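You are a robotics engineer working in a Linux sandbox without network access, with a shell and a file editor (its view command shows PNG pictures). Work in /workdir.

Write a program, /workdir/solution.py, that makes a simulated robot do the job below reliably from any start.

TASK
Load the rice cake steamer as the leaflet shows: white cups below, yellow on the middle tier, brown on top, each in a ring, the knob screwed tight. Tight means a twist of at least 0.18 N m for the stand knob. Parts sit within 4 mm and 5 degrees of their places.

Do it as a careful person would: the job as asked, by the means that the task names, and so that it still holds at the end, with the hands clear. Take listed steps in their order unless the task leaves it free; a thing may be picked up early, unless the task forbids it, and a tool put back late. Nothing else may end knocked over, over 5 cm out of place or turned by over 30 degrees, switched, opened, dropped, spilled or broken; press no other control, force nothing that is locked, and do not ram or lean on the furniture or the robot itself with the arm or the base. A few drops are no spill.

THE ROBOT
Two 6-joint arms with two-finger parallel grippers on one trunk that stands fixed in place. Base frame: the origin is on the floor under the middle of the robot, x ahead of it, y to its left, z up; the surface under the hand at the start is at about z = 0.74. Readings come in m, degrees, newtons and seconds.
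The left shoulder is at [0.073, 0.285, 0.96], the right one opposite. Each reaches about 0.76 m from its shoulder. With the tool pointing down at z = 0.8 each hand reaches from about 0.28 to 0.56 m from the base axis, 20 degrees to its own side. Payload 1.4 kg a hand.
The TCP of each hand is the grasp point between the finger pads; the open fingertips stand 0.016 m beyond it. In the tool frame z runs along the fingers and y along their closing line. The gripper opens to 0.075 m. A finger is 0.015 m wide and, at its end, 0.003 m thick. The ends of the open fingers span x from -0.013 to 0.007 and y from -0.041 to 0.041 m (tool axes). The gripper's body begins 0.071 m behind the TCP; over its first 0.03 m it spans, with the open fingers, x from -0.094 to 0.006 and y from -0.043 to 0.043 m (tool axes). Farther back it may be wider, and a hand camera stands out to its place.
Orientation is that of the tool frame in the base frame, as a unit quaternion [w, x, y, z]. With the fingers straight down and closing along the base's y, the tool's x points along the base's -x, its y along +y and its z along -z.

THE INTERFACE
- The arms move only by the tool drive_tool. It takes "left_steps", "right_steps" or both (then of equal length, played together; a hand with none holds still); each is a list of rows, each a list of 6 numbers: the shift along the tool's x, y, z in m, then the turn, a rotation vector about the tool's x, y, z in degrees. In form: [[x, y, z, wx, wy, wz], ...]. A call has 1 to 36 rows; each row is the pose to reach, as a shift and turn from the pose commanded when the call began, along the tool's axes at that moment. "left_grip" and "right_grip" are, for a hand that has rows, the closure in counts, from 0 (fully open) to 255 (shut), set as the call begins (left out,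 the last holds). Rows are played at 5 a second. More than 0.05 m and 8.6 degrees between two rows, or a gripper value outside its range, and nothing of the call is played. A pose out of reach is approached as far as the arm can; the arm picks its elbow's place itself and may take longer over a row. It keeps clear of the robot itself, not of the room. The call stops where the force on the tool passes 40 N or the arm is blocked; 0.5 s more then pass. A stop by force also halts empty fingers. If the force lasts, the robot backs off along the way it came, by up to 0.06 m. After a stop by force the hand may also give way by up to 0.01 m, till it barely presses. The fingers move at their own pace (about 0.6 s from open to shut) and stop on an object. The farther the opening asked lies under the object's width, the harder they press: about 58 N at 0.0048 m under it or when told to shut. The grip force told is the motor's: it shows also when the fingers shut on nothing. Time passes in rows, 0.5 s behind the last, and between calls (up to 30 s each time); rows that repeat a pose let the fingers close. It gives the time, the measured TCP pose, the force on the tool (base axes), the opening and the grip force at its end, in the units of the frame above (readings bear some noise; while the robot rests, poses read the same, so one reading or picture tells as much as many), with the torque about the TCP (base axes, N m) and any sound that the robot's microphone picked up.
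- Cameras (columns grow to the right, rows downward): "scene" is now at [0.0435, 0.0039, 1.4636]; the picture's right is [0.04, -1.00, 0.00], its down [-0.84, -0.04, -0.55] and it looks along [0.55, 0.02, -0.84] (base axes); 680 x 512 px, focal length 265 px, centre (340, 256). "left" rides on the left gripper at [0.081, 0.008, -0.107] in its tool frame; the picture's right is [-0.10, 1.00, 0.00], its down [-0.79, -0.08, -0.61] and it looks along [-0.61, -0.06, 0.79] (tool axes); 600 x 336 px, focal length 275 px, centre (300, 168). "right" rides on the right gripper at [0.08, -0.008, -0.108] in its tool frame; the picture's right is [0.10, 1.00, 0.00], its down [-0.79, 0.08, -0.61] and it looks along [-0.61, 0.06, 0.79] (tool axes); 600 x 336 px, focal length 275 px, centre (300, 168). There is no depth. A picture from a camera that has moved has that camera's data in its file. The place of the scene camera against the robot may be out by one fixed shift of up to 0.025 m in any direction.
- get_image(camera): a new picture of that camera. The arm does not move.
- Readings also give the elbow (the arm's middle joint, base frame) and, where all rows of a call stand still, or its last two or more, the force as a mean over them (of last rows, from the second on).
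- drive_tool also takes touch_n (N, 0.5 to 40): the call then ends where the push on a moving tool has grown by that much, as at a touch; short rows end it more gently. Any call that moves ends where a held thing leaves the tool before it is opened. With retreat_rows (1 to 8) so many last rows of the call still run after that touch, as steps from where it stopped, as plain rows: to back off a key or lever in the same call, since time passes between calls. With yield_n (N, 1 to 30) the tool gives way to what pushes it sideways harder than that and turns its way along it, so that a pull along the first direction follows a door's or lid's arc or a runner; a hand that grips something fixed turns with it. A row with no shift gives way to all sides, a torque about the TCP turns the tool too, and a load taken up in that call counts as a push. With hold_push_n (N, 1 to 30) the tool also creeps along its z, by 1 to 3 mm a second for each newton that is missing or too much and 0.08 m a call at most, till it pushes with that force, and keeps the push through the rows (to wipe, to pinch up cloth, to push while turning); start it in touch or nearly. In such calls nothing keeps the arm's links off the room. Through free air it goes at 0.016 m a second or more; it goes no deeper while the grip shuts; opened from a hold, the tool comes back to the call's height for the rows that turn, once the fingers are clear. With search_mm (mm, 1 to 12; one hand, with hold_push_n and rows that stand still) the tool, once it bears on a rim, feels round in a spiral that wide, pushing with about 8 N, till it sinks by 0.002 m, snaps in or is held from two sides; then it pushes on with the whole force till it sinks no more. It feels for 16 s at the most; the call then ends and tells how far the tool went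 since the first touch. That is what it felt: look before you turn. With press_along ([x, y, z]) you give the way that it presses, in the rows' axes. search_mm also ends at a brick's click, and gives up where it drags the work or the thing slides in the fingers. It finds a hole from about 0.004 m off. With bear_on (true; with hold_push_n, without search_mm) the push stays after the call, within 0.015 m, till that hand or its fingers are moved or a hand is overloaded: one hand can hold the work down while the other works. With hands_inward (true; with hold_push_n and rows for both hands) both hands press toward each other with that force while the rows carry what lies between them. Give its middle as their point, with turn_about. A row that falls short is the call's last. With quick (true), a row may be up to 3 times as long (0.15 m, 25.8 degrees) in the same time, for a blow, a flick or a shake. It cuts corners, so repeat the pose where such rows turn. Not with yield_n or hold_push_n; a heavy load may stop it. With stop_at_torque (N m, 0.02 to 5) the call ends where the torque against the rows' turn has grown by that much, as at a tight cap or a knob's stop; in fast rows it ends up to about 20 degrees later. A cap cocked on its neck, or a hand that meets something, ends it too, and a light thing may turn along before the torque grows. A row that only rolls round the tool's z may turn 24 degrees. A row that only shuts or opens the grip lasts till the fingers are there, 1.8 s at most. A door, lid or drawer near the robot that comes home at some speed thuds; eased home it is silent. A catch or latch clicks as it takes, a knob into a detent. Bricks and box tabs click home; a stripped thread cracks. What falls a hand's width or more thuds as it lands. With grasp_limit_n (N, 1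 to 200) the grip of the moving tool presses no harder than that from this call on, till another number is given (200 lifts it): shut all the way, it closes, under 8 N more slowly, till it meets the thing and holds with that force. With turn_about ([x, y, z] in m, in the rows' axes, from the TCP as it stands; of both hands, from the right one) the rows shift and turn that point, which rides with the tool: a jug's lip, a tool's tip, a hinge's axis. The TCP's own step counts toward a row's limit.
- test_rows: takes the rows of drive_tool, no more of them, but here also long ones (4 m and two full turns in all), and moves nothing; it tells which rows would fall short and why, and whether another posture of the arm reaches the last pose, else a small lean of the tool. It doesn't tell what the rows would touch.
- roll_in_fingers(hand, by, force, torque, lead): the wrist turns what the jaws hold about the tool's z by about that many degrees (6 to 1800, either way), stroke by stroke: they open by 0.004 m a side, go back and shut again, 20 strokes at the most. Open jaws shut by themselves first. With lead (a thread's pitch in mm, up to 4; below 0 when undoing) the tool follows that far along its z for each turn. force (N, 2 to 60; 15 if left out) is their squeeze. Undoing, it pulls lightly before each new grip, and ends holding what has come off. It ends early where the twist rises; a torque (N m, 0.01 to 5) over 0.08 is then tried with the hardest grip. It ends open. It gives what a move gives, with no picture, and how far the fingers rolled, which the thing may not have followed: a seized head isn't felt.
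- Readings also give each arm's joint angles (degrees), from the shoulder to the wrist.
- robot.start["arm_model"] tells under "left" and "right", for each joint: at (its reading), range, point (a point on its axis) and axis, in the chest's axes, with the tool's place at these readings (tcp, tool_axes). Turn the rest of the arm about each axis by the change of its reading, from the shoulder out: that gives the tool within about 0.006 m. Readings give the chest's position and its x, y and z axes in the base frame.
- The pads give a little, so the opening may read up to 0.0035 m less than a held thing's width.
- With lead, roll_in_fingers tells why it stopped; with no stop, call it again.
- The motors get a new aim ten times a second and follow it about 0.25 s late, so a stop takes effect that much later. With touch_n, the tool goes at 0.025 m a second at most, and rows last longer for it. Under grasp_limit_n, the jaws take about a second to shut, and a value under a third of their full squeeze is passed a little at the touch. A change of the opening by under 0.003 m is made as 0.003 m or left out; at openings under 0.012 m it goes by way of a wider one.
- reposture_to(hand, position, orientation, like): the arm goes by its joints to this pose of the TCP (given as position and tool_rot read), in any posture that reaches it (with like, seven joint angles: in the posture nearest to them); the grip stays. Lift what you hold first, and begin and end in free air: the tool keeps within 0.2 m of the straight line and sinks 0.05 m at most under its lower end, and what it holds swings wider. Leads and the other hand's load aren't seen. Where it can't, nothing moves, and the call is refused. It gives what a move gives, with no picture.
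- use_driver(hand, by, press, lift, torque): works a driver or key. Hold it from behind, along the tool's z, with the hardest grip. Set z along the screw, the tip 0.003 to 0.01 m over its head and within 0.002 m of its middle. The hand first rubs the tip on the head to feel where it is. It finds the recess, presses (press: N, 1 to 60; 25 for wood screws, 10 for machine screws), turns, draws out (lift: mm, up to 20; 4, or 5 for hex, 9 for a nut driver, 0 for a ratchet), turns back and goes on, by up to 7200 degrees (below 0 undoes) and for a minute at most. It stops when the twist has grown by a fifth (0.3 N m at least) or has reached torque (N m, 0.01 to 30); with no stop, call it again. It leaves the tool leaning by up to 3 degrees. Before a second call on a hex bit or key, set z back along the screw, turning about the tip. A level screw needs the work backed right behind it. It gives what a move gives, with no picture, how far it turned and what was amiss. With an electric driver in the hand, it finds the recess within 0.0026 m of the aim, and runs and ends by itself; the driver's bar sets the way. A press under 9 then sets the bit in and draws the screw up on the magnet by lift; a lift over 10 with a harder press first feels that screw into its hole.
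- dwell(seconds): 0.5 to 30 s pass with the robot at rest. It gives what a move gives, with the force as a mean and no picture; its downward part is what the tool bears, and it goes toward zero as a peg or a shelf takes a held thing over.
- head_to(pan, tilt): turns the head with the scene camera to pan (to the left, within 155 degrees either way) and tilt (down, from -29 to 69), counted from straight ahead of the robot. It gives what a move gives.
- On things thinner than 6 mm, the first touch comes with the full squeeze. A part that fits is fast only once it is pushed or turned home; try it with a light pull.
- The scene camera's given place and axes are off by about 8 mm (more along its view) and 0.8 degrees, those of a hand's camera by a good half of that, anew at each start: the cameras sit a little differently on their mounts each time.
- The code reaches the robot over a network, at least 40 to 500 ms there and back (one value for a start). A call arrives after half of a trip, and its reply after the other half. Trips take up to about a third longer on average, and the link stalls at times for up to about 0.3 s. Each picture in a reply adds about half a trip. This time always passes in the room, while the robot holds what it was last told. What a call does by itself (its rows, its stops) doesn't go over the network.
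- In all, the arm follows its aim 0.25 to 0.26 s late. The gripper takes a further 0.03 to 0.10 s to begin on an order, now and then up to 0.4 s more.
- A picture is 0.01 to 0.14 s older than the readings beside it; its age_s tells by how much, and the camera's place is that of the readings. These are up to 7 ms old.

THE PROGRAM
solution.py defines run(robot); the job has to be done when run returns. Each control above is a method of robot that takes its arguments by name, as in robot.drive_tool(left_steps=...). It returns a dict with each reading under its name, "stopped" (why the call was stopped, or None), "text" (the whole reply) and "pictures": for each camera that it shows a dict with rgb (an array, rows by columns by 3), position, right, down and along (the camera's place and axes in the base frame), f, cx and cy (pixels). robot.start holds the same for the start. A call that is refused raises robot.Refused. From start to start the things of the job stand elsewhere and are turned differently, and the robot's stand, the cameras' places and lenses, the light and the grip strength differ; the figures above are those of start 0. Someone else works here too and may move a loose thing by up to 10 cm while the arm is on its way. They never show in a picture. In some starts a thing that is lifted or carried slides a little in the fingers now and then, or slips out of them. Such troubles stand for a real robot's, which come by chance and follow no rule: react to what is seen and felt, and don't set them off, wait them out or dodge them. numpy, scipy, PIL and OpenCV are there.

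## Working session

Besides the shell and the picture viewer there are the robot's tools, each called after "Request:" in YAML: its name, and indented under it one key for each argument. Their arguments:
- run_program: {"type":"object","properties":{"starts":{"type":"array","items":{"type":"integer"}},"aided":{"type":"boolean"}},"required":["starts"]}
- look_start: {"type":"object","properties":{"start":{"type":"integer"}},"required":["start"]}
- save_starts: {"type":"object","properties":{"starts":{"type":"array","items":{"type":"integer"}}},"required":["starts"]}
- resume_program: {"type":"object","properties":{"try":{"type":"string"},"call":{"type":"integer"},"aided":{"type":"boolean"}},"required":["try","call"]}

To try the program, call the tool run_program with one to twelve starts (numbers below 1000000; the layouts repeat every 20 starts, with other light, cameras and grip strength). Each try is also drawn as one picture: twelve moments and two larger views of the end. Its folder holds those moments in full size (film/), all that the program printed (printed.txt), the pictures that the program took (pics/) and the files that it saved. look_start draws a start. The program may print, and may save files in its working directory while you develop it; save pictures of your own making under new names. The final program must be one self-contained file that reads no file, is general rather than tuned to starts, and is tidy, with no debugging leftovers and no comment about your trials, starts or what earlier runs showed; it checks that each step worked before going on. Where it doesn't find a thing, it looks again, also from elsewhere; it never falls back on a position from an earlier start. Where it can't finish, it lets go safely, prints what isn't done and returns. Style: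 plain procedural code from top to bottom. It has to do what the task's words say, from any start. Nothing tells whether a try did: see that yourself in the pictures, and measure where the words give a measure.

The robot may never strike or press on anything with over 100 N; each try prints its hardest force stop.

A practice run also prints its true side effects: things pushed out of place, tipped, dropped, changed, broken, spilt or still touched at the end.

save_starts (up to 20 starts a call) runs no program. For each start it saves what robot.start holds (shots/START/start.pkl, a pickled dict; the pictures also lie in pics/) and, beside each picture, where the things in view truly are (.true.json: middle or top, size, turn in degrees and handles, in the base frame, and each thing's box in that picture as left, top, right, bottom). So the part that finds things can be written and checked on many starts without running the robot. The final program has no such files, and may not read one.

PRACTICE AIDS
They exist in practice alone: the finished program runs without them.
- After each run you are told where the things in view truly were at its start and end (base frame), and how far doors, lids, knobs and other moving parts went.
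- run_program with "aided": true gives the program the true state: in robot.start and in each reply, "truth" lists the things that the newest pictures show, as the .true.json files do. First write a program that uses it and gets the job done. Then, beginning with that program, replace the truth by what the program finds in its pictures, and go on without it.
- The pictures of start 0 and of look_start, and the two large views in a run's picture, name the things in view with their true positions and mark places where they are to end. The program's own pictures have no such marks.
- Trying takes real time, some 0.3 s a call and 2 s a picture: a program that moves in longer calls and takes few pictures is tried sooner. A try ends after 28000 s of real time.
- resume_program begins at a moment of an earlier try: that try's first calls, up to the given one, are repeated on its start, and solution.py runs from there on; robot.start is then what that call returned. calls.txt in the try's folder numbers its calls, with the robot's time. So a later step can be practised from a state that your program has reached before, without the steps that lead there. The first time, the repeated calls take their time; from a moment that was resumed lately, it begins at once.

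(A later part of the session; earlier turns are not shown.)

```bash
cd /workdir; wc -l parts/*.py; cat parts/70_cups.py
```

```text
    83 parts/00_head.py
   117 parts/10_kin.py
   195 parts/20_cam.py
   142 parts/25_rims.py
   184 parts/30_space.py
   240 parts/40_move.py
   185 parts/50_calib.py
   337 parts/55_find.py
   141 parts/60_plan.py
   388 parts/70_cups.py
    82 parts/72_stand.py
   136 parts/75_tiers.py
   104 parts/80_knob.py
    36 parts/90_run.py
  2370 total
# ---------------------------------------------------------------- taking and leaving

def grip_on(arm, z):
    """The point on the pads' middle line that is at the height z."""
    p, R = true_place(arm)
    return GRIP_POINT + UP * (z - (p + R @ GRIP_POINT)[2]) / R[2, 2]


def held_place(arm):
    p, R = true_place(arm)
    return p + R @ arm["held"]["p"], R @ arm["held"]["R"]


def hold(arm, thing):
    """Note how a thing lies in the hand."""
    p, R = true_place(arm)
    arm["held"] = dict(thing, p=R.T @ (thing["p"] - p), R=R.T @ thing["R"])


def holding(job, arm):
    """Whether the fingers still hold their thing; if it is gone, the table has to be surveyed again."""
    held, squeeze = arm["held"], arm["reply"][arm["hand"] + "_finger_force"]
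    if held is None:
        return False
    if squeeze >= 2 and abs(arm["opening"] - WIDTHS[held["kind"]]) <= (0.022 if "grip" in held else 0.005):
        return True
    below = np.r_[held_place(arm)[0][:2], MAT_Z + HEIGHTS[held["kind"]]]
    job["things"].append(dict(held, p=below, R=np.eye(3), lost=True))
    job["dropped"].add(held["kind"])
    arm["held"], job["stale"] = None, True
    return False


def rise(job, arm, height=HOVER):
    """Go straight up, as far as the arm reaches."""
    poses = [raised(true_pose(arm), height * share) for share in (1, 0.8, 0.6, 0.4)]
    return straight(job, arm, next((pose for pose in poses if joint_room(arm, pose) > 0), poses[-1]))


def let_go(job, arm, opening):
    arm["held"] = None
    drive(job, arm, [slack(arm)] * 4, opening=opening)


def grip(job, arm, force):
    """Shut the fingers till they press on something."""
    for _ in range(3):
        drive(job, arm, [arm["aim"]] * 2, opening=0, grasp_limit_n=force)
        if arm["reply"][arm["hand"] + "_finger_force"] > 0.5 * min(force, 30):
            break


def shut_on(job, arm, thing):
    """Shut the fingers on a thing and lift it; where they miss, open them and draw back.

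    They hold at an opening just under its width, as fingers told to shut would squeeze a round thing out like a pip.
    """
    before, force = arm["opening"], GRIP_FORCES[thing["kind"]]
    drive(job, arm, [slack(arm)])
    grip(job, arm, force)
    hold(arm, thing)
    forget(job, thing)
    if holding(job, arm):
        arm["held"]["p"][1] -= grip_place(arm["held"])[1]
        drive(job, arm, [arm["aim"]] * 2, opening=arm["opening"] - force / GRIP_STIFFNESS - 0.0005)
    else:
        let_go(job, arm, before)
    rise(job, arm)
    return holding(job, arm)


def see_again(view, thing, spread, tilt=4, least=FAIR):
    """Correct a thing's pose by a close picture. False if it is not there."""
    if thing["kind"] == "tier":
        seen = find_plate(view, thing["p"], thing["R"], 3 * spread, spread, tilt)
    else:
        spreads = [spread, spread, min(spread, 0.003 + tilt / 4000)]
        seen = fit_outline(view, thing["kind"], thing["p"], thing["R"], spreads, tilt)
    if seen is None or seen.get("mark", 1) < least:
        return False
    thing.update(seen)
    return True


def is_as_listed(job, view, thing):
    """Whether a thing that seems to stand does so, and a cup holds the batter that it is listed with.

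    After a drop, a fallen knob can pass for a standing one, and a cup's steel foot for white batter.
    """
    if thing["kind"] == "knob" and "knob" in job["dropped"] and not is_fallen(thing):
        return find_fallen_knob(job, view) is None
    if thing["kind"] != "cup" or not shows_batter(view, thing["p"], thing["R"], 0.3):
        return True
    doubtful = "cup" in job["dropped"] and thing["colour"] == "white" and thing["mark"] < 0.6
    fallen = find_fallen_cup(job, view) if doubtful else None
    stands = fallen is None or flat_distance(fallen["p"], thing["p"]) > 0.03
    return stands and batter_colour(view, thing) in (None, thing["colour"])


def rest_knob(job, view, knob):
    """Move the knob along the line of sight to where it rests on the ground: standing, lying or upside down."""
    middle, height = middle_of(knob), KNOB_H / 2
    if is_lying(knob):
        knob["R"], height = turn(2, bearing(knob["R"][:, 2])) @ turn(1, KNOB_LYING), KNOB_R - 0.001
    middle = onto_plane(view, project(view, middle), ground_under(job, middle) + height)
    knob["p"] = middle + KNOB_H / 2 * knob["R"][:, 2]


def find_again(job, view, thing, spread):
    """Correct a thing's pose by a close picture; where it is not there, the table has to be surveyed again."""
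    if see_again(view, thing, spread) and is_as_listed(job, view, thing):
        if thing["kind"] == "knob" and not LEANING < lean(thing["R"]) < FALLEN:
            rest_knob(job, view, thing)
        return True
    job["stale"] = thing["lost"] = True
    notice_stray(job, view, thing["kind"])
    return False


def close_in(job, arm, thing, angles):
    """Bring the open fingers round a thing, looking at it from above and once more from between them."""
    opening = opening_for(thing)
    if not travel(job, arm, raised(pose_at(grip_place(thing), angles), HOVER), opening=opening):
        return False
    view = look(job, arm)
    job["stale"] |= notice(job, view)
    if not find_again(job, view, thing, 0.007):
        return False
    for _ in range(3):
        pose = pose_at(grip_place(thing), angles)
        if rate_poses(job, arm, pose[None], opening, thing)[0] < 0:
            break
        if flat_distance(true_pose(arm), pose) > 0.008:
            straight(job, arm, raised(pose, 0.03))
        if not straight(job, arm, pose) or not find_again(job, look(job, arm), thing, 0.004):
            break
        place = grip_place(thing)
        if abs(grip_on(arm, place[2])[2]) < 0.006 and trim(job, arm, grip_on(arm, place[2]), place, 0.002):
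            return True
        rise(job, arm, 0.025)
    rise(job, arm)
    return False


def take(job, arm, thing, angles):
    """Pick a thing up, and note the pose where that fails."""
    pose = pose_at(grip_place(thing), angles)
    put_aside(job, arm)
    if arm["held"] is None and close_in(job, arm, thing, angles) and shut_on(job, arm, thing):
        return True
    job["failures"].append((arm["hand"], pose))
    arm["aim_known"] = False
    return False


def see_held(arm, view):
    """Correct how a thing lies in the hand, in which it may have slid."""
    p, R = held_place(arm)
    thing = dict(arm["held"], p=p, R=R)
    seen = see_again(view, thing, 0.003, 6, FAINT) or see_again(view, thing, 0.007, 15, FAINT)
    hold(arm, thing)
    return seen


def upright_pose(job, arm, point, target, angles, opening):
    """The pose that puts a point of the held thing at a target, with that thing as upright as the arm can hold it."""
    R = axes_of(np.r_[0, 0, 0, angles])
    correction = -to_rotvec(axes_along(R @ arm["held"]["R"][:, 2]))
    poses = np.array([pose_at(target, pose_of(target, from_rotvec(share * correction) @ R)[3:], point)
                      for share in np.linspace(1, 0, 9)])
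    marks = rate_poses(job, arm, poses, opening, lift=0.02)
    return poses[np.argmax(marks >= min(0.25, marks.max()))]


def foot_of(arm):
    """The middle of the held thing's underside, in tool axes."""
    return arm["held"]["p"] - HEIGHTS[arm["held"]["kind"]] * arm["held"]["R"][:, 2]


def set_down(job, arm, spot, angles):
    """Stand the held thing on the mat, or lay it there if it leans too far."""
    held, foot, height = arm["held"], foot_of(arm), HEIGHTS[arm["held"]["kind"]]
    pose = upright_pose(job, arm, foot, spot, angles, OPENINGS[held["kind"]])
    R = axes_of(pose) @ held["R"]
    upper, lower = np.sin(np.radians(lean(R))) * np.array(RADII[held["kind"]])
    edge = max(lower, upper - height * R[2, 2])
    arrived = travel(job, arm, raised(pose, HOVER + edge / 2)) and straight(job, arm, raised(pose, edge + 0.006))
    if not arrived or not holding(job, arm):
        job["failures"].append((arm["hand"], pose))
        return
    place = np.r_[sink(job, arm, foot, spot[2] + edge)[:2], spot[2]]
    let_go(job, arm, OPENINGS[held["kind"]])
    job["things"].append({"kind": held["kind"], "colour": held.get("colour"), "p": place + UP * height,
                          "R": turn(2, bearing(R[:, 0])), "lost": lean(R) > FALLEN})
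    job["stale"] |= lean(R) > FALLEN
    rise(job, arm)


def lean_left(arm, poses, marks):
    """For a table of poses to let go in, the held thing's lean once it is at rest.

    Where it stays fallen, the lean counts for more the less the hand can tilt there to right it.
    """
    axes = axes_of(poses) @ arm["held"]["R"][:, 2]
    leans = np.degrees(np.arccos(np.clip(axes[..., 2], -1, 1)))
    rest = np.interp(leans, [0, 25, FALLEN, 100, 125], [0, 25, 80, 80, 180])
    along = abs(wrap(bearing(axes)[..., None] - poses[0, :, 3], 180)) < 4
    return rest + (rest > 25) * 5 * (len(TILTS) - (along * (marks > 0.2).sum(0)).max(-1))


def put_aside(job, arm, near=None):
    """Stand whatever the hand holds on a clear place, near the hand or a given place, as upright as the arm can."""
    for gap in [0.035] * (near is not None) + [0.02, 0.02, 0.008, 0.008]:
        if not holding(job, arm):
            return
        kind, here, options = arm["held"]["kind"], true_pose(arm), []
        aim = here if near is None else near
        for spot in free_spots(job, aim, max(RADII[kind][0], CUP_R), gap, 100):
            poses, marks = grip_table(job, arm, standing_grip(kind, spot), OPENINGS[kind])
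            worth = np.minimum(marks, 0.5) - lean_left(arm, poses, marks) / 50
            worth -= abs(wrap(poses[..., 3] - here[3])) / 2000
            worth[marks < 0.05] = -np.inf
            options.append((worth.max() - spot_cost(job, spot, aim), spot, poses.reshape(-1, 6)[worth.argmax(), 3:]))
        worth, spot, angles = max(options, key=lambda option: option[0], default=(-np.inf, None, None))
        if worth > -np.inf:
            set_down(job, arm, spot, angles)


def best_hand(job, thing, grips=righting_grip):
    """The arm that can best grip a thing however it lies, with the angles and their mark."""
    return max(((arm, *grips(job, arm, thing)) for arm in job["arms"].values()), key=lambda option: option[2])


def carry_off(job, arm, thing, angles, shunned, to_workplace):
    """Take a thing and stand it on the mat outside some circles (x, y, radius), near by or where the arm is free."""
    if take(job, arm, thing, angles):
        see_held(arm, look(job, arm))
        job["clutter"] = [(*area, TABLE_Z) for area in shunned]
        put_aside(job, arm, WORKPLACE[arm["hand"]] if to_workplace else None)
        job["clutter"] = []


def stand_up(job, thing):
    """Stand a leaning or fallen thing upright on the mat, or take a step toward that. False if nothing can be done.

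    The steps are to move a cup that is in the way, to turn a thing that is upside down onto its side,
    and to carry a lying one to where the arm has room for it.
    """
    thing.pop("grip", None)
    if lean(thing["R"]) > UPTURNED:
        thing["grip"] = -0.7 * HEIGHTS[thing["kind"]]
    mover, (arm, angles, mark) = thing, best_hand(job, thing)
    neighbours = [cup for cup in loose(job, "cup") if cup is not thing and flat_distance(cup["p"], thing["p"]) < 0.13]
    for cup in neighbours if mark < 0.08 else []:
        without = dict(job, things=[other for other in job["things"] if other is not cup])
        freed, move = best_hand(without, thing)[2], best_hand(job, cup)
        if min(freed - 0.03, move[2]) > max(mark, 0):
            mover, (arm, angles), mark = cup, move[:2], min(freed - 0.03, move[2])
    crosswise = best_hand(job, thing, crosswise_grip)
    if is_lying(thing) and crosswise[2] > mark:
        mover, (arm, angles, mark), thing["grip"] = thing, crosswise, -HEIGHTS[thing["kind"]] / 2
    if mark > 0:
        carry_off(job, arm, mover, angles, [(*thing["p"][:2], 0.09)] * (mover is not thing), is_fallen(mover))
    return mark > 0


def fetch(job, kind, colour, seats):
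    """Take a cup or the knob for one of the seats, by way of a stop on the mat where need be.

    Gives the arm that holds it, the seat's name and the angles to leave it, or None.
    """
    idle = 0
    for _ in range(24):
        if job["stale"]:
            survey(job)
        keep_stand_in_reach(job)
        things = loose(job, kind, colour)
        things = [thing for thing in things if flat_distance(thing["p"], job["top"]["p"]) < PLATE_R] or things
        if any(stand_up(job, thing) for thing in things if is_fallen(thing)):
            continue
        plan = plan_move(job, [thing for thing in things if lean(thing["R"]) < LEANING], seats(job))
        if plan is not None:
            arm, thing, first, last, name, place = plan
            if take(job, arm, thing, first):
                if name is not None:
                    return arm, name, last
                set_down(job, arm, place, last)
                put_aside(job, arm)
        elif not any(stand_up(job, thing) for thing in things if not is_fallen(thing)):
            stuck = all(thing.get("cramped") for thing in things)
            for thing in things:
                thing.update(cramped=True, lost=stuck)
            job["stale"], idle = stuck, idle + stuck
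            if idle == 3:
                break
    return None


# ---------------------------------------------------------------- the cups

def free_rings(job):
    return {ring: ring_place(job, ring) for ring in range(4) if ring not in job["filled"]}


def put_in_ring(job, arm, ring, angles):
    """Lower the held cup into a ring and let it go."""
    if not travel(job, arm, raised(pose_at(ring_place(job, ring), angles, foot_of(arm)), 0.038)):
        return False
    for _ in range(3):
        view, expected = look(job, arm), ring_place(job, ring)
        if not holding(job, arm) or not see_held(arm, view):
            return False
        if not see_top(job, view):
            find_stand(job, arm)
            return False
        foot, seat = foot_of(arm), ring_place(job, ring)
        pose = upright_pose(job, arm, foot, seat, angles, 0.06)
        if flat_distance(seat, expected) > 0.01 or lean(axes_of(pose) @ arm["held"]["R"]) > 11:
            return False
        straight(job, arm, swung_up(arm, pose, 0.014), stride=0.007)
        over_ring = point_slopes(arm, foot, arm["q"])[0][2] > seat[2] + 0.007
        if over_ring and trim(job, arm, foot, seat + UP * 0.0035, 0.001, True):
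            end = sink(job, arm, foot, seat[2])
            if holding(job, arm) and flat_distance(end, seat) < 0.0035 and end[2] < seat[2] + 0.008:
                let_go(job, arm, 0.062)
                job["filled"].append(ring)
                rise(job, arm)
                return True
        rise(job, arm, 0.025)
    return False


def other_ring(job, arm):
    """The best free ring for the held cup at the hand's tilt, with the angles to leave it there, or None."""
    tilt = abs(TILTS - true_pose(arm)[4]).argmin()
    grips = {ring: best_grips(job, arm, seat + UP * CUP_H, "cup", lift=0.035) for ring, seat in free_rings(job).items()}
    ring = max(grips, key=lambda ring: grips[ring][1][tilt])
    return (ring, grips[ring][0][tilt, 3:]) if grips[ring][1][tilt] > 0.3 else None


def check_ring(job, view, ring):
    """Whether a picture shows a cup flat in this ring; None where it cannot tell. A perched cup is loose again."""
    rim = ring_place(job, ring) + UP * CUP_H
    cup = fit_outline(view, "cup", rim + UP * 0.001, np.eye(3), 0.003, 8)
    if cup["mark"] < FAIR or facing(view, rim, UP) > 0.87 or not in_picture(view, rim + circle(CUP_R, 0, 12), 0).all():
        return None
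    if lean(cup["R"]) < 4.5 and flat_distance(cup["p"], rim) < 0.005:
        return True
    job["filled"].remove(ring)
    job["things"].append(dict(cup, colour=COLOURS[job["level"]]))
    return False


def confirm_rings(job, rings, view=None):
    """Look at these rings, from one side after the other, till it is clear for each whether its cup sits in it."""
    for heading in (0, 50, -50, 90, -90):
        if rings and view is None:
            middle = np.mean([ring_place(job, ring) for ring in rings], 0)
            view = look_at(job, middle + UP * CUP_H / 2, 0.21, heading, 10)
        if view is not None:
            see_top(job, view)
            rings, view = [ring for ring in rings if check_ring(job, view, ring) is None], None
    if rings:
        job.update(filled=[ring for ring in job["filled"] if ring not in rings], stale=True)


def fill_rings(job):
    """Put the four cups of this level's colour into its rings, and look over them all at the end."""
    for _ in range(15):
        if len(job["filled"]) == 4:
            confirm_rings(job, list(job["filled"]))
        if len(job["filled"]) == 4:
            return True
        fetched = fetch(job, "cup", COLOURS[job["level"]], free_rings)
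        if fetched is None:
            break
        arm, ring, angles = fetched
        if not put_in_ring(job, arm, ring, angles) and holding(job, arm):
            job["failures"].append((arm["hand"], pose_at(ring_place(job, ring) + UP * CUP_H, angles)))
            ring, angles = other_ring(job, arm) or (None, None)
            if ring is not None:
                put_in_ring(job, arm, ring, angles)
        if ring in job["filled"]:
            confirm_rings(job, [ring], look(job, arm))
        put_aside(job, arm)
    return False
```

```bash
cd /workdir; cat parts/75_tiers.py parts/80_knob.py parts/90_run.py
```

```text
# ---------------------------------------------------------------- the tiers

def post_tip(job):
    return np.r_[job["top"]["p"][:2], POST_TOP]


def askew(job, R):
    """By how much a tier's rings are turned against those of the top plate."""
    return wrap(bearing((job["top"]["R"].T @ R)[:, 0]), 90)


def uncovered_tiers(job):
    """The loose tiers on which no other lies."""
    tiers = loose(job, "tier")
    return [tier for tier in tiers
            if apart(tier["p"], [other for other in tiers if other["p"][2] > tier["p"][2]], 2 * PLATE_R - 0.01)]


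def plan_tier(job):
    """(arm, tier, angles to take it, angles to leave it), with its rings over those below where that can be done."""
    seat, options = job["top"]["p"] + UP * (TIER_PITCH + GRIP_HEIGHTS["tier"]), []
    for arm in job["arms"].values():
        leaves, leave_marks = grip_table(job, arm, seat, 0.04, lift=POST_TOP + 0.058 - seat[2])
        for tier in uncovered_tiers(job):
            takes, take_marks = grip_table(job, arm, grip_place(tier), OPENINGS["tier"], tier)
            turned = wrap(askew(job, tier["R"]) + leaves[0, None, :, 3] - takes[0, :, None, 3], 90)
            marks = np.minimum(take_marks[:, :, None], leave_marks[:, None, :]) * np.where(abs(turned) <= 3.75, 1, 0.2)
            marks *= 1 - np.maximum(abs(HEADINGS[:, None] - HEADINGS) - 90, 0) / 300
            tilt, first, last = np.unravel_index(marks.argmax(), marks.shape)
            options.append((marks.max(), (arm, tier, takes[tilt, first, 3:], leaves[tilt, last, 3:])))
    mark, plan = max(options, key=lambda option: option[0], default=(0, None))
    return plan if mark > 0 else None


def feel_for_post(job, arm, angles, depth):
    """Lower the held tier or knob onto the post's tip, place after place, till the tip is in its bore."""
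    kind, tip = arm["held"]["kind"], post_tip(job)
    if not travel(job, arm, raised(pose_at(tip, angles, foot_of(arm)), 0.022)):
        return False
    for offset in PROBES @ turn(2, angles[0]).T:
        view = look(job, arm)
        if not holding(job, arm) or not see_held(arm, view):
            return False
        if kind == "tier":
            angles = angles - [np.clip(askew(job, axes_of(np.r_[tip, angles]) @ arm["held"]["R"]), -6, 6), 0, 0]
        elif not see_top(job, view) or flat_distance(post_tip(job), tip) > 0.01:
            return False
        foot, tip = foot_of(arm), post_tip(job)
        pose = upright_pose(job, arm, foot, tip + offset, angles, 0.04)
        if lean(axes_of(pose) @ arm["held"]["R"]) > 5:
            return False
        straight(job, arm, swung_up(arm, pose, 0.009), stride=0.006)
        if trim(job, arm, foot, tip + offset, 0.0008, True):
            sink(job, arm, foot, tip[2] - depth)
            if holding(job, arm) and see_held(arm, look(job, arm)):
                p, R = held_place(arm)
                if p[2] - HEIGHTS[kind] < tip[2] - 0.6 * depth and lean(R) < 6:
                    return True
        straight(job, arm, raised(pose, 0.018))
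    return False


def put_on_post(job, arm, angles, depth):
    """Bring the held tier or knob onto the post, looking for the stand again where that fails."""
    relative = angles[0] - bearing(job["top"]["p"] - SHOULDER[arm["hand"]])
    for _ in range(2):
        if feel_for_post(job, arm, angles, depth):
            return True
        if not holding(job, arm) or not find_stand(job, arm) or not holding(job, arm):
            break
        angles = np.r_[bearing(job["top"]["p"] - SHOULDER[arm["hand"]]) + relative, angles[1:]]
    put_aside(job, arm)
    return False


def slide_down(job, arm):
    """Lower the held tier along the post till it rests on the sleeve below, let it go and look at it."""
    seat, foot = job["top"]["p"] + UP * SLEEVE_H, foot_of(arm)
    angles = upright_pose(job, arm, foot, seat, true_pose(arm)[3:], 0.04)[3:]
    for z in np.linspace(POST_TOP - 0.01, seat[2], 4)[1:]:
        straight(job, arm, pose_at(np.r_[seat[:2], z], angles, foot), stride=0.006)
    sink(job, arm, foot, seat[2] - 0.002)
    yaw = bearing(held_place(arm)[1][:, 0])
    let_go(job, arm, OPENINGS["tier"])
    job.update(top={"p": job["top"]["p"] + UP * TIER_PITCH, "R": turn(2, yaw)}, level=job["level"] + 1, filled=[])
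    rise(job, arm)
    return see_top(job, look(job, arm)) or find_stand(job, arm)


def hemmed_in(job):
    """A cup or the knob that can be taken now but hardly once the stand has grown: (arm, thing, angles), or None."""
    for thing in loose(job, "cup") + loose(job, "knob"):
        level = COLOURS.index(thing["colour"]) if thing["kind"] == "cup" else 2
        later = best_hand(dict(stand_at(job, job["top"]["p"], level), filled=job["filled"]), thing)[2]
        arm, angles, mark = best_hand(job, thing)
        if later < 0.15 and mark > max(later + 0.1, 0):
            return arm, thing, angles
    return None


def make_room(job):
    """Move things away that would be hemmed in by the stand."""
    for _ in range(4):
        if job["stale"]:
            survey(job)
        move = hemmed_in(job)
        if move is None:
            break
        carry_off(job, *move, [(*job["top"]["p"][:2], 0.14)], True)


def add_tier(job):
    """Put a tier on the post, over the cups that are there.

    A tier that leans on something is first laid flat, and after a drop the cups are looked over again.
    """
    make_room(job)
    for _ in range(10):
        if job["stale"]:
            survey(job)
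        if any(stand_up(job, tier) for tier in uncovered_tiers(job) if lean(tier["R"]) > 6):
            job["stale"] = True
            continue
        if "tier" in job["dropped"] and not fill_rings(job):
            break
        job["dropped"].discard("tier")
        keep_stand_in_reach(job)
        plan = plan_tier(job)
        if plan is not None:
            arm, tier, first, last = plan
            if take(job, arm, tier, first) and put_on_post(job, arm, last, 0.009):
                return slide_down(job, arm)
        job["stale"] = True
    return False


# ---------------------------------------------------------------- the knob

def knob_grip(job, turned):
    """Where the knob is gripped on the post after it has been turned by some angle."""
    foot = max(POST_TOP - KNOB_LEAD_IN - THREAD_PITCH * turned / 360, job["top"]["p"][2] + SLEEVE_H)
    return standing_grip("knob", np.r_[job["top"]["p"][:2], foot])


def plan_stroke(job, arm):
    """The hand's angles at the start and at the end of the best clockwise stroke, or None."""
    poses, marks = grip_table(job, arm, knob_grip(job, 0), OPENINGS["knob"], lift=0.008)
    strokes = []
    for row, fit in zip(poses, (marks > 0.4) & (abs(HEADINGS) <= 70)):
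        labels, count = ndimage.label(fit)
        strokes += [row[labels == label][[-1, 0], 3:] for label in range(1, count + 1)]
    strokes = [(first, last) for first, last in strokes if first[0] - last[0] > 40]
    return max(strokes, key=lambda stroke: stroke[0][0] - stroke[1][0] - abs(stroke[0][1] - 12), default=None)


def swing(job, arm, point, angles, step=7.0, **options):
    """Turn the hand about its grip point, which is to stay at a given point, to these angles."""
    start = true_pose(arm)[3:]
    end = np.r_[start[0] + wrap(angles[0] - start[0]), angles[1:]]
    path = pose_at(point, eased(start, end, int(np.linalg.norm(end - start) / step + 2.5)))
    return follow(job, arm, joints_for(arm, path), **options)


def press(job, arm, force):
    """Change smoothly to pressing the held knob down with this force."""
    before, arm["held"]["press"] = arm["aim"], force
    drive(job, arm, list(np.linspace(before, slack(arm), 5)) + [slack(arm)])


def tighten(job, arm, first, last):
    """Bear down on the knob so that the stand cannot spin, and turn it in small steps. Gives the twist reached."""
    press(job, arm, TWIST_PRESS)
    p, R = true_place(arm)
    point, twists = np.r_[job["top"]["p"][:2], (p + R @ GRIP_POINT)[2]], [0, 0]
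    for heading in np.arange(first[0] - 4, max(last[0], first[0] - 42), -3.0):
        swing(job, arm, point, np.r_[heading, first[1:]])
        twists.append(arm["reply"][arm["hand"] + "_torque"][2])
        if min(twists[-2:]) > TWIST_AIM:
            break
    press(job, arm, 0)
    return np.median(twists[-3:])


def screw_down(job, arm):
    """Turn the knob on the post, stroke by stroke, till it is tight. Gives the twist reached."""
    stroke, turned, twists, snug = plan_stroke(job, arm), 0.0, [0.0, 0.0], False
    for _ in range(0 if stroke is None else 130):
        let_go(job, arm, OPENINGS["knob"])
        if not arm["aim_known"]:
            reset_aim(job, arm)
        point = knob_grip(job, turned)
        swing(job, arm, point, stroke[0])
        drive(job, arm, [slack(arm)])
        grip(job, arm, 200)
        if abs(arm["opening"] - WIDTHS["knob"]) > 0.004:
            break
        hold(arm, {"kind": "knob", "p": point - UP * GRIP_HEIGHTS["knob"], "R": np.eye(3), "press": 4})
        if snug:
            twists.append(tighten(job, arm, *stroke))
            snug = twists[-1] > TWIST_ENOUGH / 2
        else:
            nearly_home = point[2] < knob_grip(job, np.inf)[2] + 0.001
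            snug = not swing(job, arm, point, stroke[1], 6.0, stop_at_torque=0.15 if nearly_home else 0.3)
        turned += wrap(stroke[0][0] - true_pose(arm)[3])
        if twists[-1] > TWIST_AIM or min(twists[-2:]) > TWIST_ENOUGH or turned > 3600:
            break
    let_go(job, arm, OPENINGS["knob"])
    if stroke is not None:
        swing(job, arm, knob_grip(job, turned), (stroke[0] + stroke[1]) / 2)
    job["clutter"] = [(*job["top"]["p"][:2], KNOB_R, knob_grip(job, turned)[2] - GRIP_HEIGHTS["knob"])]
    rise(job, arm)
    return twists[-1]


def knob_is_home(job):
    """Whether a close picture shows the knob upright and down on the top sleeve."""
    for heading in (0, 50, -50, 25, -25):
        view = look_at(job, job["top"]["p"] + UP * 0.02, 0.21, heading, 10)
        if view is not None and not see_top(job, view):
            find_stand(job, nearer_arms(job, job["top"]["p"])[0])
        elif view is not None:
            top = job["top"]["p"] + UP * (SLEEVE_H + KNOB_H)
            knob = fit_outline(view, "knob", top + UP * 0.002, np.eye(3), [0.001, 0.001, 0.004], 3)
            if knob["mark"] > FAIR and np.linalg.norm(knob["p"] - top) < 0.004:
                return True
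    return False


def fit_knob(job):
    """Put the knob on the post and screw it tight."""
    for _ in range(5):
        fetched = fetch(job, "knob", None, lambda job: {"post": post_tip(job)})
        if fetched is None:
            return False
        arm, _, angles = fetched
        if put_on_post(job, arm, angles, 0.007):
            return screw_down(job, arm) > TWIST_ENOUGH and knob_is_home(job)
    return False


# ---------------------------------------------------------------- the job

def new_job(robot):
    """What is known of the job. Till the table has been seen, the arms keep high and close to the robot."""
    return {"robot": robot, "arms": {hand: new_arm(robot.start, hand) for hand in HANDS}, "head_error": np.zeros(6),
            "top": {"p": np.array([2.0, 0.0, MAT_Z]), "R": np.eye(3)}, "level": 0, "filled": [], "things": [],
            "stale": True, "surveys": 0, "shifts": 0, "failures": [], "dropped": set(), "clutter": [ANYTHING],
            "doubt": 0.035, "back": np.full(len(GRID_Y), 0.6), "front": (1, 0.2), "wall": -0.62}


def find_steamer(job):
    """Find the stand and the tiers, with the head turned another way at each attempt."""
    for pan, tilt in ((15, 58), (8, 55), (22, 60), (15, 52)):
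        take_readings(job, job["robot"].head_to(pan=pan, tilt=tilt))
        if calibrate(job):
            return True
    return False


def run(robot):
    job = new_job(robot)
    steps = [("finding the stand and the tiers", find_steamer), ("the white cups", fill_rings),
             ("the middle tier", add_tier), ("the yellow cups", fill_rings),
             ("the top tier", add_tier), ("the brown cups", fill_rings), ("the knob", fit_knob)]
    try:
        while steps and steps[0][1](job):
            steps.pop(0)
    except robot.Refused as refusal:
        print("The robot refused a move:", refusal)
    for arm in job["arms"].values():
        put_aside(job, arm)
        park(job, arm)
    if steps:
        print("Not done:", ", ".join(name for name, _ in steps))
    else:
        print("The steamer is loaded and its knob is tight.")
```

```bash
cd /workdir; cat parts/00_head.py; grep -n "def fit_outline" -A60 parts/20_cam.py parts/25_rims.py | head -120; grep -n "def sink" -A32 parts/40_move.py; grep -n "def trim" -A32 parts/40_move.py
```

```text
"""Load the rice cake steamer: white cups, tier, yellow cups, tier, brown cups, knob.

Lengths are in metres and angles in degrees. A pose is [x, y, z, heading, tilt, side]:
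at zero angles the fingers point down and the hand's camera is on the robot's side.
"""
import cv2
import numpy as np
from scipy import ndimage
from scipy.optimize import least_squares, minimize
from scipy.spatial.transform import Rotation

# The robot.
HANDS = ("left", "right")
SHOULDER = {"left": np.array([0.06, 0.3, 0.96]), "right": np.array([0.06, -0.3, 0.96])}
UPPER_ARM, FOREARM, WRIST_LINK = 0.264, np.array([0.245, 0.0, 0.06]), 0.074
WRIST_TO_TCP = np.array([0.044, 0.0, 0.1664])
WRIST_BODY = np.array([(x, y, z) for x in (0.04, 0.06, 0.085)
                       for y, z in ((-0.03, 0), (-0.02, -0.025), (0, -0.033), (0.02, -0.025), (0.03, 0))]
                      + [(0.085, y, z) for y in (-0.03, -0.01, 0.01, 0.03) for z in (0.02, 0.04, 0.06, 0.08)])
JOINT_LOW = np.array([-140.0, -85.0, 29.0, -86.0, -85.0, -116.0])
JOINT_HIGH = np.array([140.0, 115.0, 170.0, 86.0, 85.0, 116.0])
JOINT_LAG = np.array([[-0.42, -1.55, -0.95, -0.75, -0.75, -0.65], [0.42, 1.2, 0.63, 0.65, 0.75, 0.7]])
JOINT_SOFTNESS = np.array([0.72, 0.85, 0.85, 4.6, 4.6, 4.6])
JOINT_GIVE = np.array([0.5, 0.06, 0.02, 0.06, 0.14, 0.1])
STRAIGHT_ELBOW, FULL_OPENING = 13.8, 0.075
FINGERTIPS = np.array([[0.0055, 0.0388, 0.016], [0.0055, -0.0388, 0.016]])
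# What an arm's errors are likely to be: six joint offsets, two sags and the two tilts of its foot.
USUAL_ERRORS = np.array([0, 0, 0, 0, 0, 0, 0.45, 0.7, 0, 0])
ERROR_SPREADS = np.array([1, 0.8, 1, 4, 4, 4, 0.2, 0.3, 0.7, 0.7])
PARK = {"left": np.array([0.09, 0.51, 0.99, 80.0, 0.0, 0.0]),
        "right": np.array([0.25, -0.37, 0.99, -10.0, 0.0, 0.0])}
WORKPLACE = {"left": np.array([0.4, 0.15]), "right": np.array([0.4, -0.15])}
POLAR_SCALE = np.array([1, 0.007, 1, 0.002, 0.002, 0.002])
DOWN = np.diag([-1.0, 1.0, -1.0])
UP = np.array([0.0, 0.0, 1.0])

# The parts. A plate's heights count from its upper face.
TABLE_Z, MAT_Z = 0.74, 0.75
PLATE_R, PLATE_THICK, STAND_PLATE_H, TIER_PITCH = 0.0825, 0.003, 0.021, 0.042
SLEEVE_R, SLEEVE_H, POST_R, POST_TOP = 0.011, 0.039, 0.004, 0.909
RING_AT, RING_H = 0.052, 0.005
CUP_R, CUP_H, FOOT_R = 0.024, 0.028, 0.0188
KNOB_R, KNOB_H, HUB_R, KNOB_LEAD_IN, THREAD_PITCH = 0.015, 0.025, 0.0105, 0.0075, 0.00125
HOLES = np.array([[r * np.cos(np.radians(a + 90 * k)), r * np.sin(np.radians(a + 90 * k)), 0.0]
                  for k in range(4)
                  for r, a in ((0.030, 0), (0.044, 0), (0.058, 0), (0.070, 8), (0.070, -8))])
# Outlines: the rim's radius and half width, the side's two ends (radius, depth) and the side's weight.
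OUTLINES = {"cup": (0.0232, 0.0008, (0.0221, 0.007), (0.0193, 0.025), 0.6),
            "knob": (0.01235, 0.0, (0.0145, 0.004), (0.0145, 0.016), 1.15)}
KNOB_DEPTHS = np.linspace(0, KNOB_H, 14)
KNOB_RADII = np.interp(KNOB_DEPTHS, [0, 0.003, 0.016, 0.02], [0.01235, 0.0147, 0.0147, HUB_R])
COLOURS = ("white", "yellow", "brown")
# The batters' tints, log(red / green) and log(green / blue), from pale with glare to full.
TINTS = np.linspace([[0.0, 0.04], [0.12, 0.45], [0.27, 0.14]], [[0.12, 0.15], [0.26, 1.2], [0.57, 0.66]], 6)
HEIGHTS = {"cup": CUP_H, "knob": KNOB_H, "tier": PLATE_THICK}
RADII = {"cup": (CUP_R, FOOT_R), "knob": (KNOB_R, HUB_R), "tier": (PLATE_R, PLATE_R)}
WIDTHS = {"cup": 0.046, "knob": 0.028, "tier": 0.02, "stand": 0.007}
WEIGHTS = {"cup": 0.4, "knob": 0.2, "tier": 3.0, "stand": 4.0}
SURE, FAIR, FAINT = 0.46, 0.38, 0.27
LEANING, FALLEN, KNOB_LYING, UPTURNED, SIDE_ON = 12, 45, 82, 135, 0.18

# Gripping.
GRIP_POINT, HOVER = np.array([-0.004, 0.0, 0.0]), 0.045
TILTS, HEADINGS = np.arange(-30, 41, 5.0), np.arange(-135, 136, 7.5)
OPENINGS = {"cup": 0.068, "knob": 0.052, "tier": 0.046, "stand": 0.04}
GRIP_HEIGHTS = {"cup": 0.0, "knob": -0.007, "tier": 0.031}
CARRY_SLANTS = {"cup": 10, "knob": 30, "tier": 30}
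GRIP_FORCES, GRIP_STIFFNESS = {"cup": 20, "knob": 40, "tier": 200}, 12000
# Where to feel for the post: most of all along the hand's heading, the way in which its camera judges worst.
PROBES = 0.0028 * np.array([[0, 0, 0], [0, 0, 0], [1, 0, 0], [-1, 0, 0],
                            [0.3, 1, 0], [0.3, -1, 0], [2, 0, 0], [-2, 0, 0]])

# The knob's last twist (N m, read with the joints' friction in it) and the push that keeps the stand still (N).
TWIST_AIM, TWIST_ENOUGH, TWIST_PRESS = 0.44, 0.33, 20

# Room to keep out of, as cylinders (x, y, radius, top), while it is not known where things stand.
ANY_LOOSE_THING, ANYTHING = (0.4, 0.0, 1.0, MAT_Z + 0.05), (0.4, 0.0, 1.0, POST_TOP + 0.021)

# The grid on which the table is mapped.
GRID = 0.002
GRID_X, GRID_Y = np.arange(0.12, 0.9, GRID), np.arange(-0.6, 0.86, GRID)


parts/25_rims.py:121:def fit_outline(view, kind, p, R, spread, tilt, whole=False):
parts/25_rims.py-122-    """The pose of a cup or the knob near a believed one that best fits the picture, with its mark."""
parts/25_rims.py-123-    rng, scale = np.random.default_rng(0), np.r_[np.broadcast_to(spread, 3), [np.radians(tilt)] * 2]
parts/25_rims.py-124-    whole = whole or lean(R) > FALLEN or kind == "cup" and not shows_batter(view, p, R)
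parts/25_rims.py-125-    marks = whole_marks if whole else outline_marks
parts/25_rims.py-126-
parts/25_rims.py-127-    def poses(x):
parts/25_rims.py-128-        axes = R[:, 2] + (x * scale)[:, 3:] @ R[:, :2].T
parts/25_rims.py-129-        return p + (x * scale)[:, :3], axes / np.linalg.norm(axes, axis=1)[:, None]
parts/25_rims.py-130-
parts/25_rims.py-131-    x = rng.normal(size=(3000, 5)) * rng.choice([0.3, 1.0], (3000, 1))
parts/25_rims.py-132-    for step in range(22):
parts/25_rims.py-133-        soft = step < 3 and np.linalg.norm(p - view["p"]) < 0.5
parts/25_rims.py-134-        doubt = 0.012 * np.log1p(6 * x ** 2).sum(1) + 0.05 * np.maximum(abs(x) - 2.5, 0).sum(1)
parts/25_rims.py-135-        x = x[np.argsort(doubt - marks(view, kind, *poses(x), soft))[:80 - 3 * step]]
parts/25_rims.py-136-        a, b, c = x[rng.integers(len(x), size=(3, 350))]
parts/25_rims.py-137-        bred = a + rng.uniform(0.1, 0.7, (350, 1)) * (b - c)
parts/25_rims.py-138-        x = np.vstack([x, bred + 0.2 * 0.85 ** step * rng.normal(size=a.shape)])
parts/25_rims.py-139-    centres, axes = poses(x[:1])
parts/25_rims.py-140-    return {"kind": kind, "p": centres[0], "R": axes_along(axes[0]), "mark": marks(view, kind, centres, axes)[0]}
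parts/25_rims.py-141-
parts/25_rims.py-142-
202:def sink(job, arm, point, z):
203-    """Lower the arm by its shoulder alone till a point of the tool is at the height z or rests on something."""
204-    for push in (0.8, 1.8):
205-        place, slopes = point_slopes(arm, point, arm["q"])
206-        start, shoulder, lag = slack(arm), bearing_aim(arm, arm["q"])[1], lags(arm, arm["q"])[1, 1]
207-        start[1] = max(arm["aim"][1], shoulder + 0.7 * lag)
208-        end = np.r_[start[0], shoulder + (z - place[2]) / slopes[1, 2] + lag + push, start[2:]]
209-        done = drive(job, arm, list(np.linspace(start, end, 6)) + [end])
210-        if not done or point_slopes(arm, point, arm["q"])[0][2] < z + 0.002:
211-            break
212-    return point_slopes(arm, point, arm["q"])[0]
213-
214-
215-def settle(job, arm):
216-    """Wait till the arm is at rest."""
217-    for _ in range(5):
218-        before = true_place(arm)[0]
219-        take_readings(job, job["robot"].dwell(seconds=0.5))
220-        if np.linalg.norm(true_place(arm)[0] - before) < 0.0003:
221-            break
222-
223-
224-def look(job, arm):
225-    """A picture from the resting hand's camera, placed where that camera really is."""
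226-    settle(job, arm)
227-    view = make_view(job["robot"].get_image(camera=arm["hand"])["pictures"][arm["hand"]])
228-    p, R = true_place(arm)
229-    return dict(view, p=p + R @ arm["mount"][0], R=R @ arm["mount"][1], q=arm["q"])
230-
231-
232-def look_from_head(job):
233-    view = make_view(job["robot"].get_image(camera="scene")["pictures"]["scene"])
234-    return dict(view, p=view["p"] + job["head_error"][:3], R=from_rotvec(job["head_error"][3:]) @ view["R"])
178:def trim(job, arm, point, target, tolerance, sinking=False):
179-    """Bring a point of the tool over a target with the two wrist joints, each with a run-up against its friction."""
180-    rest = slack(arm)
181-    for attempt in range(10):
182-        here, *moved = [landing(arm, point, arm["q"] + 0.1 * step, target[2] if sinking else None)[:2]
183-                        for step in np.vstack([np.zeros(6), np.eye(6)[3:5]])]
184-        if flat_distance(here, target) < tolerance * (1 + attempt // 3 / 2):
185-            return True
186-        slopes = (np.array(moved) - here) / 0.1
187-        change = np.linalg.solve(slopes.T, target[:2] - here)
188-        if abs(change).max() > 4.5:
189-            return False
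190-        joints = 3 + np.flatnonzero(abs(change) * np.linalg.norm(slopes, axis=1) > tolerance / 2)
191-        way, goal = np.sign(change[joints - 3]), arm["q"][joints] + change[joints - 3]
192-        rest[3:5] = slack(arm)[3:5]
193-        side, back, final = (way > 0).astype(int), rest.copy(), rest.copy()
194-        aim = bearing_aim(arm, arm["q"])[joints] + change[joints - 3]
195-        back[joints], final[joints] = aim - 1.3 * way + arm["lag"][1 - side, joints], aim + arm["nudge"][side, joints]
196-        if not drive(job, arm, [back] * 2 + [final] * 3):
197-            return False
198-        arm["nudge"][side, joints] += 0.6 * np.clip(goal - arm["q"][joints], -0.7, 0.7)
199-    return False
200-
201-
202-def sink(job, arm, point, z):
203-    """Lower the arm by its shoulder alone till a point of the tool is at the height z or rests on something."""
204-    for push in (0.8, 1.8):
205-        place, slopes = point_slopes(arm, point, arm["q"])
206-        start, shoulder, lag = slack(arm), bearing_aim(arm, arm["q"])[1], lags(arm, arm["q"])[1, 1]
207-        start[1] = max(arm["aim"][1], shoulder + 0.7 * lag)
208-        end = np.r_[start[0], shoulder + (z - place[2]) / slopes[1, 2] + lag + push, start[2:]]
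209-        done = drive(job, arm, list(np.linspace(start, end, 6)) + [end])
210-        if not done or point_slopes(arm, point, arm["q"])[0][2] < z + 0.002:
```

```bash
cd /workdir; cat dev/t94.py; cat dev/e20.py; cat parts/72_stand.py
```

```text
from u2 import *
import re,os
out={}
for d in sorted(sum([glob.glob(f'/workdir/runs/{r}*') for r in sys.argv[1:]],[])):
    txt=open(d+'/debug.txt').read()
    if 'STEP fit_knob' not in txt: continue
    txt=txt[txt.index('STEP fit_knob'):]
    m=re.findall(r'plan_move (\w+) knob \[.*?\] take \[(.*?)\] leave \[(.*?)\] ring post',txt)
    end=re.search(r'\[(\d+)\] feel_for_post True',txt)
    if not m or not end: continue
    sinks=[(int(a),int(n),np.array(b.split(),float)) for a,n,b in re.findall(r'\[(\d+)\] sink n=(\d) off \[(.*?)\]',txt[:end.end()])]
    L=load(os.path.basename(d));log=L['log'];hand=m[-1][0];head,tilt=np.array(m[-1][2].split(),float)
    Rz=turn(2,head)[:2,:2];rows=[]
    for c,n,off in sinks:
        T={t['name']:t for t in log[c-n-1][2].get('truth',[])}
        T2={t['name']:t for t in log[c-1][2].get('truth',[])}
        if 'stand knob' in T and 'steamer stand' in T:
            e=(np.array(T['stand knob']['centre'])-T['steamer stand']['centre'])[:2]@Rz*1000
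            if np.linalg.norm(e)<30: rows.append('true %s n%d slid %s z %.0f'%(e.round(0),n,(off[:2]@Rz).round(1),off[2]))
    print(d[-12:],hand,'take',m[-1][1].split(),'leave %.0f %.0f'%(head,tilt),'|',' | '.join(rows[:1]+rows[1:][-1:]),len(rows))
def _st(arm): return [(t['centre'],t['tilt'],t['yaw']) for t in arm['reply'].get('truth',[]) if t['name']=='steamer stand']
_ss=shift_stand
def shift_stand(job,place):
    p=job['top']['p'].copy();n=len(_LOG);_ss(job,place)
    print('shift',n,len(_LOG),'level',job['level'],len(job['filled']),p[:2].round(3),'aim',place[:2].round(3),'got',job['top']['p'][:2].round(3),'ease %.2f'%stand_ease(job,job['top']['p']))
def _push(job):
    if job['stale']: survey(job)
    for d in (0.065,0.05,0.035):
        for v in circle(d,0,16)[[0,15,1,14,2,13,3]]:
            place=job['top']['p']+v
            if not in_the_way(job,place) and mat_around(job,place)>0.06 and place[0]<0.59:
                return shift_stand(job,place)
    print('no push',job['top']['p'][:2].round(3))
def _pre(name):
    f=globals()[name]
    def g(job):
        if abs(_JOB[0]['start_y']-0.096)>0.004 and job['top']['p'][0]<0.56 and (job['top']['p'][0]>0.45 or job['level']==0 and not job['filled']):
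            job['shifts']=0;_push(job)
        return f(job)
    globals()[name]=g
for _n in ('fill_rings','add_tier','fit_knob'): _pre(_n)
_fs=find_steamer
def find_steamer(job):
    r=_fs(job);job['start_y']=job['top']['p'][1];return r
# ---------------------------------------------------------------- keeping the stand within reach

def stand_at(job, place, level):
    """The job as it would be with the stand at a place and built up to a level."""
    top = dict(job["top"], p=np.r_[place[:2], job["top"]["p"][2] + TIER_PITCH * (level - job["level"])])
    return dict(job, top=top, filled=job["filled"] if level == job["level"] else [])


def stand_ease(job, place):
    """The mark of the hardest ring that is still to be filled, with the stand at a place; 0 if the knob cannot turn."""
    arms, bare = job["arms"].values(), dict(job, things=[], failures=[])
    marks = [any(plan_stroke(stand_at(bare, place, 2), arm) for arm in arms)]
    for level in range(job["level"], 3):
        there = stand_at(bare, place, level)
        for seat in free_rings(there).values():
            grips = [best_grips(dict(there, filled=[]), arm, seat + UP * CUP_H, "cup", lift=0.035) for arm in arms]
            marks.append(max(tilts.max() for _, tilts in grips))
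    return min(marks)


def in_the_way(job, place):
    """The loose things that the stand would come too close to at a place."""
    return [thing for thing in job["things"]
            if flat_distance(middle_of(thing), place) < PLATE_R + RADII[thing["kind"]][0] + 0.008]


def nearer_place(job):
    """The best place for the stand a little way toward the robot, or None."""
    options = []
    for distance in (0.03, 0.045, 0.07, 0.1):
        for place in job["top"]["p"] + circle(distance, 0, 16)[5:12]:
            things = in_the_way(job, place)
            if mat_around(job, place) > 0.06 and all(thing["kind"] != "tier" for thing in things):
                options.append((min(stand_ease(job, place), 0.5) - 0.08 * len(things) - 3 * distance, place))
    return max(options, key=lambda option: option[0], default=(0, None))[1]


def shift_stand(job, place):
    """Lift the stand a little by its post, and set it down at a place near by."""
    z, options = max(POST_TOP - 0.012, job["top"]["p"][2] + SLEEVE_H + 0.018), []
    for arm in job["arms"].values():
        poses, marks = grip_table(job, arm, np.r_[job["top"]["p"][:2], z], OPENINGS["stand"], lift=0.03)
        ends = pose_at(np.r_[place[:2], z], poses.reshape(-1, 6)[:, 3:])
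        marks = np.minimum(marks.ravel(), rate_poses(stand_at(job, place, job["level"]), arm, ends, OPENINGS["stand"]))
        options.append((marks.max(), arm, poses.reshape(-1, 6)[marks.argmax()]))
    mark, arm, pose = max(options, key=lambda option: option[0])
    if mark < 0 or not travel(job, arm, raised(pose, 0.03), OPENINGS["stand"]) or not see_top(job, look(job, arm)):
        return
    point = np.r_[job["top"]["p"][:2], z]
    if straight(job, arm, pose_at(point, pose[3:]), stride=0.006) and trim(job, arm, GRIP_POINT, point, 0.002):
        drive(job, arm, [slack(arm)])
        grip(job, arm, 200)
    if abs(arm["opening"] - WIDTHS["stand"]) < 0.004:
        load = job["level"] * (WEIGHTS["tier"] + 4 * WEIGHTS["cup"]) + len(job["filled"]) * WEIGHTS["cup"]
        hold(arm, {"kind": "stand", "p": point, "R": np.eye(3), "press": -load})
        for end in (point, place):
            straight(job, arm, pose_at(np.r_[end[:2], z + 0.01], pose[3:]), stride=0.004)
        job["top"]["p"][:2] = sink(job, arm, GRIP_POINT, z)[:2]
    let_go(job, arm, OPENINGS["stand"])
    rise(job, arm)
    if not see_top(job, look(job, arm)):
        find_stand(job, arm)


def keep_stand_in_reach(job):
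    """Draw the stand nearer if it has been moved to where the arms can hardly work on it."""
    while job["shifts"] < 6 and stand_ease(job, job["top"]["p"]) < 0.2:
        job["shifts"] += 1
        place = nearer_place(job)
        if place is None:
            return
        things = in_the_way(job, place)
        if things:
            arm, angles, mark = best_hand(job, things[0])
            if mark > 0:
                carry_off(job, arm, things[0], angles, [(*place[:2], 0.12)], True)
        else:
            shift_stand(job, place)
        if job["stale"]:
            survey(job)
```

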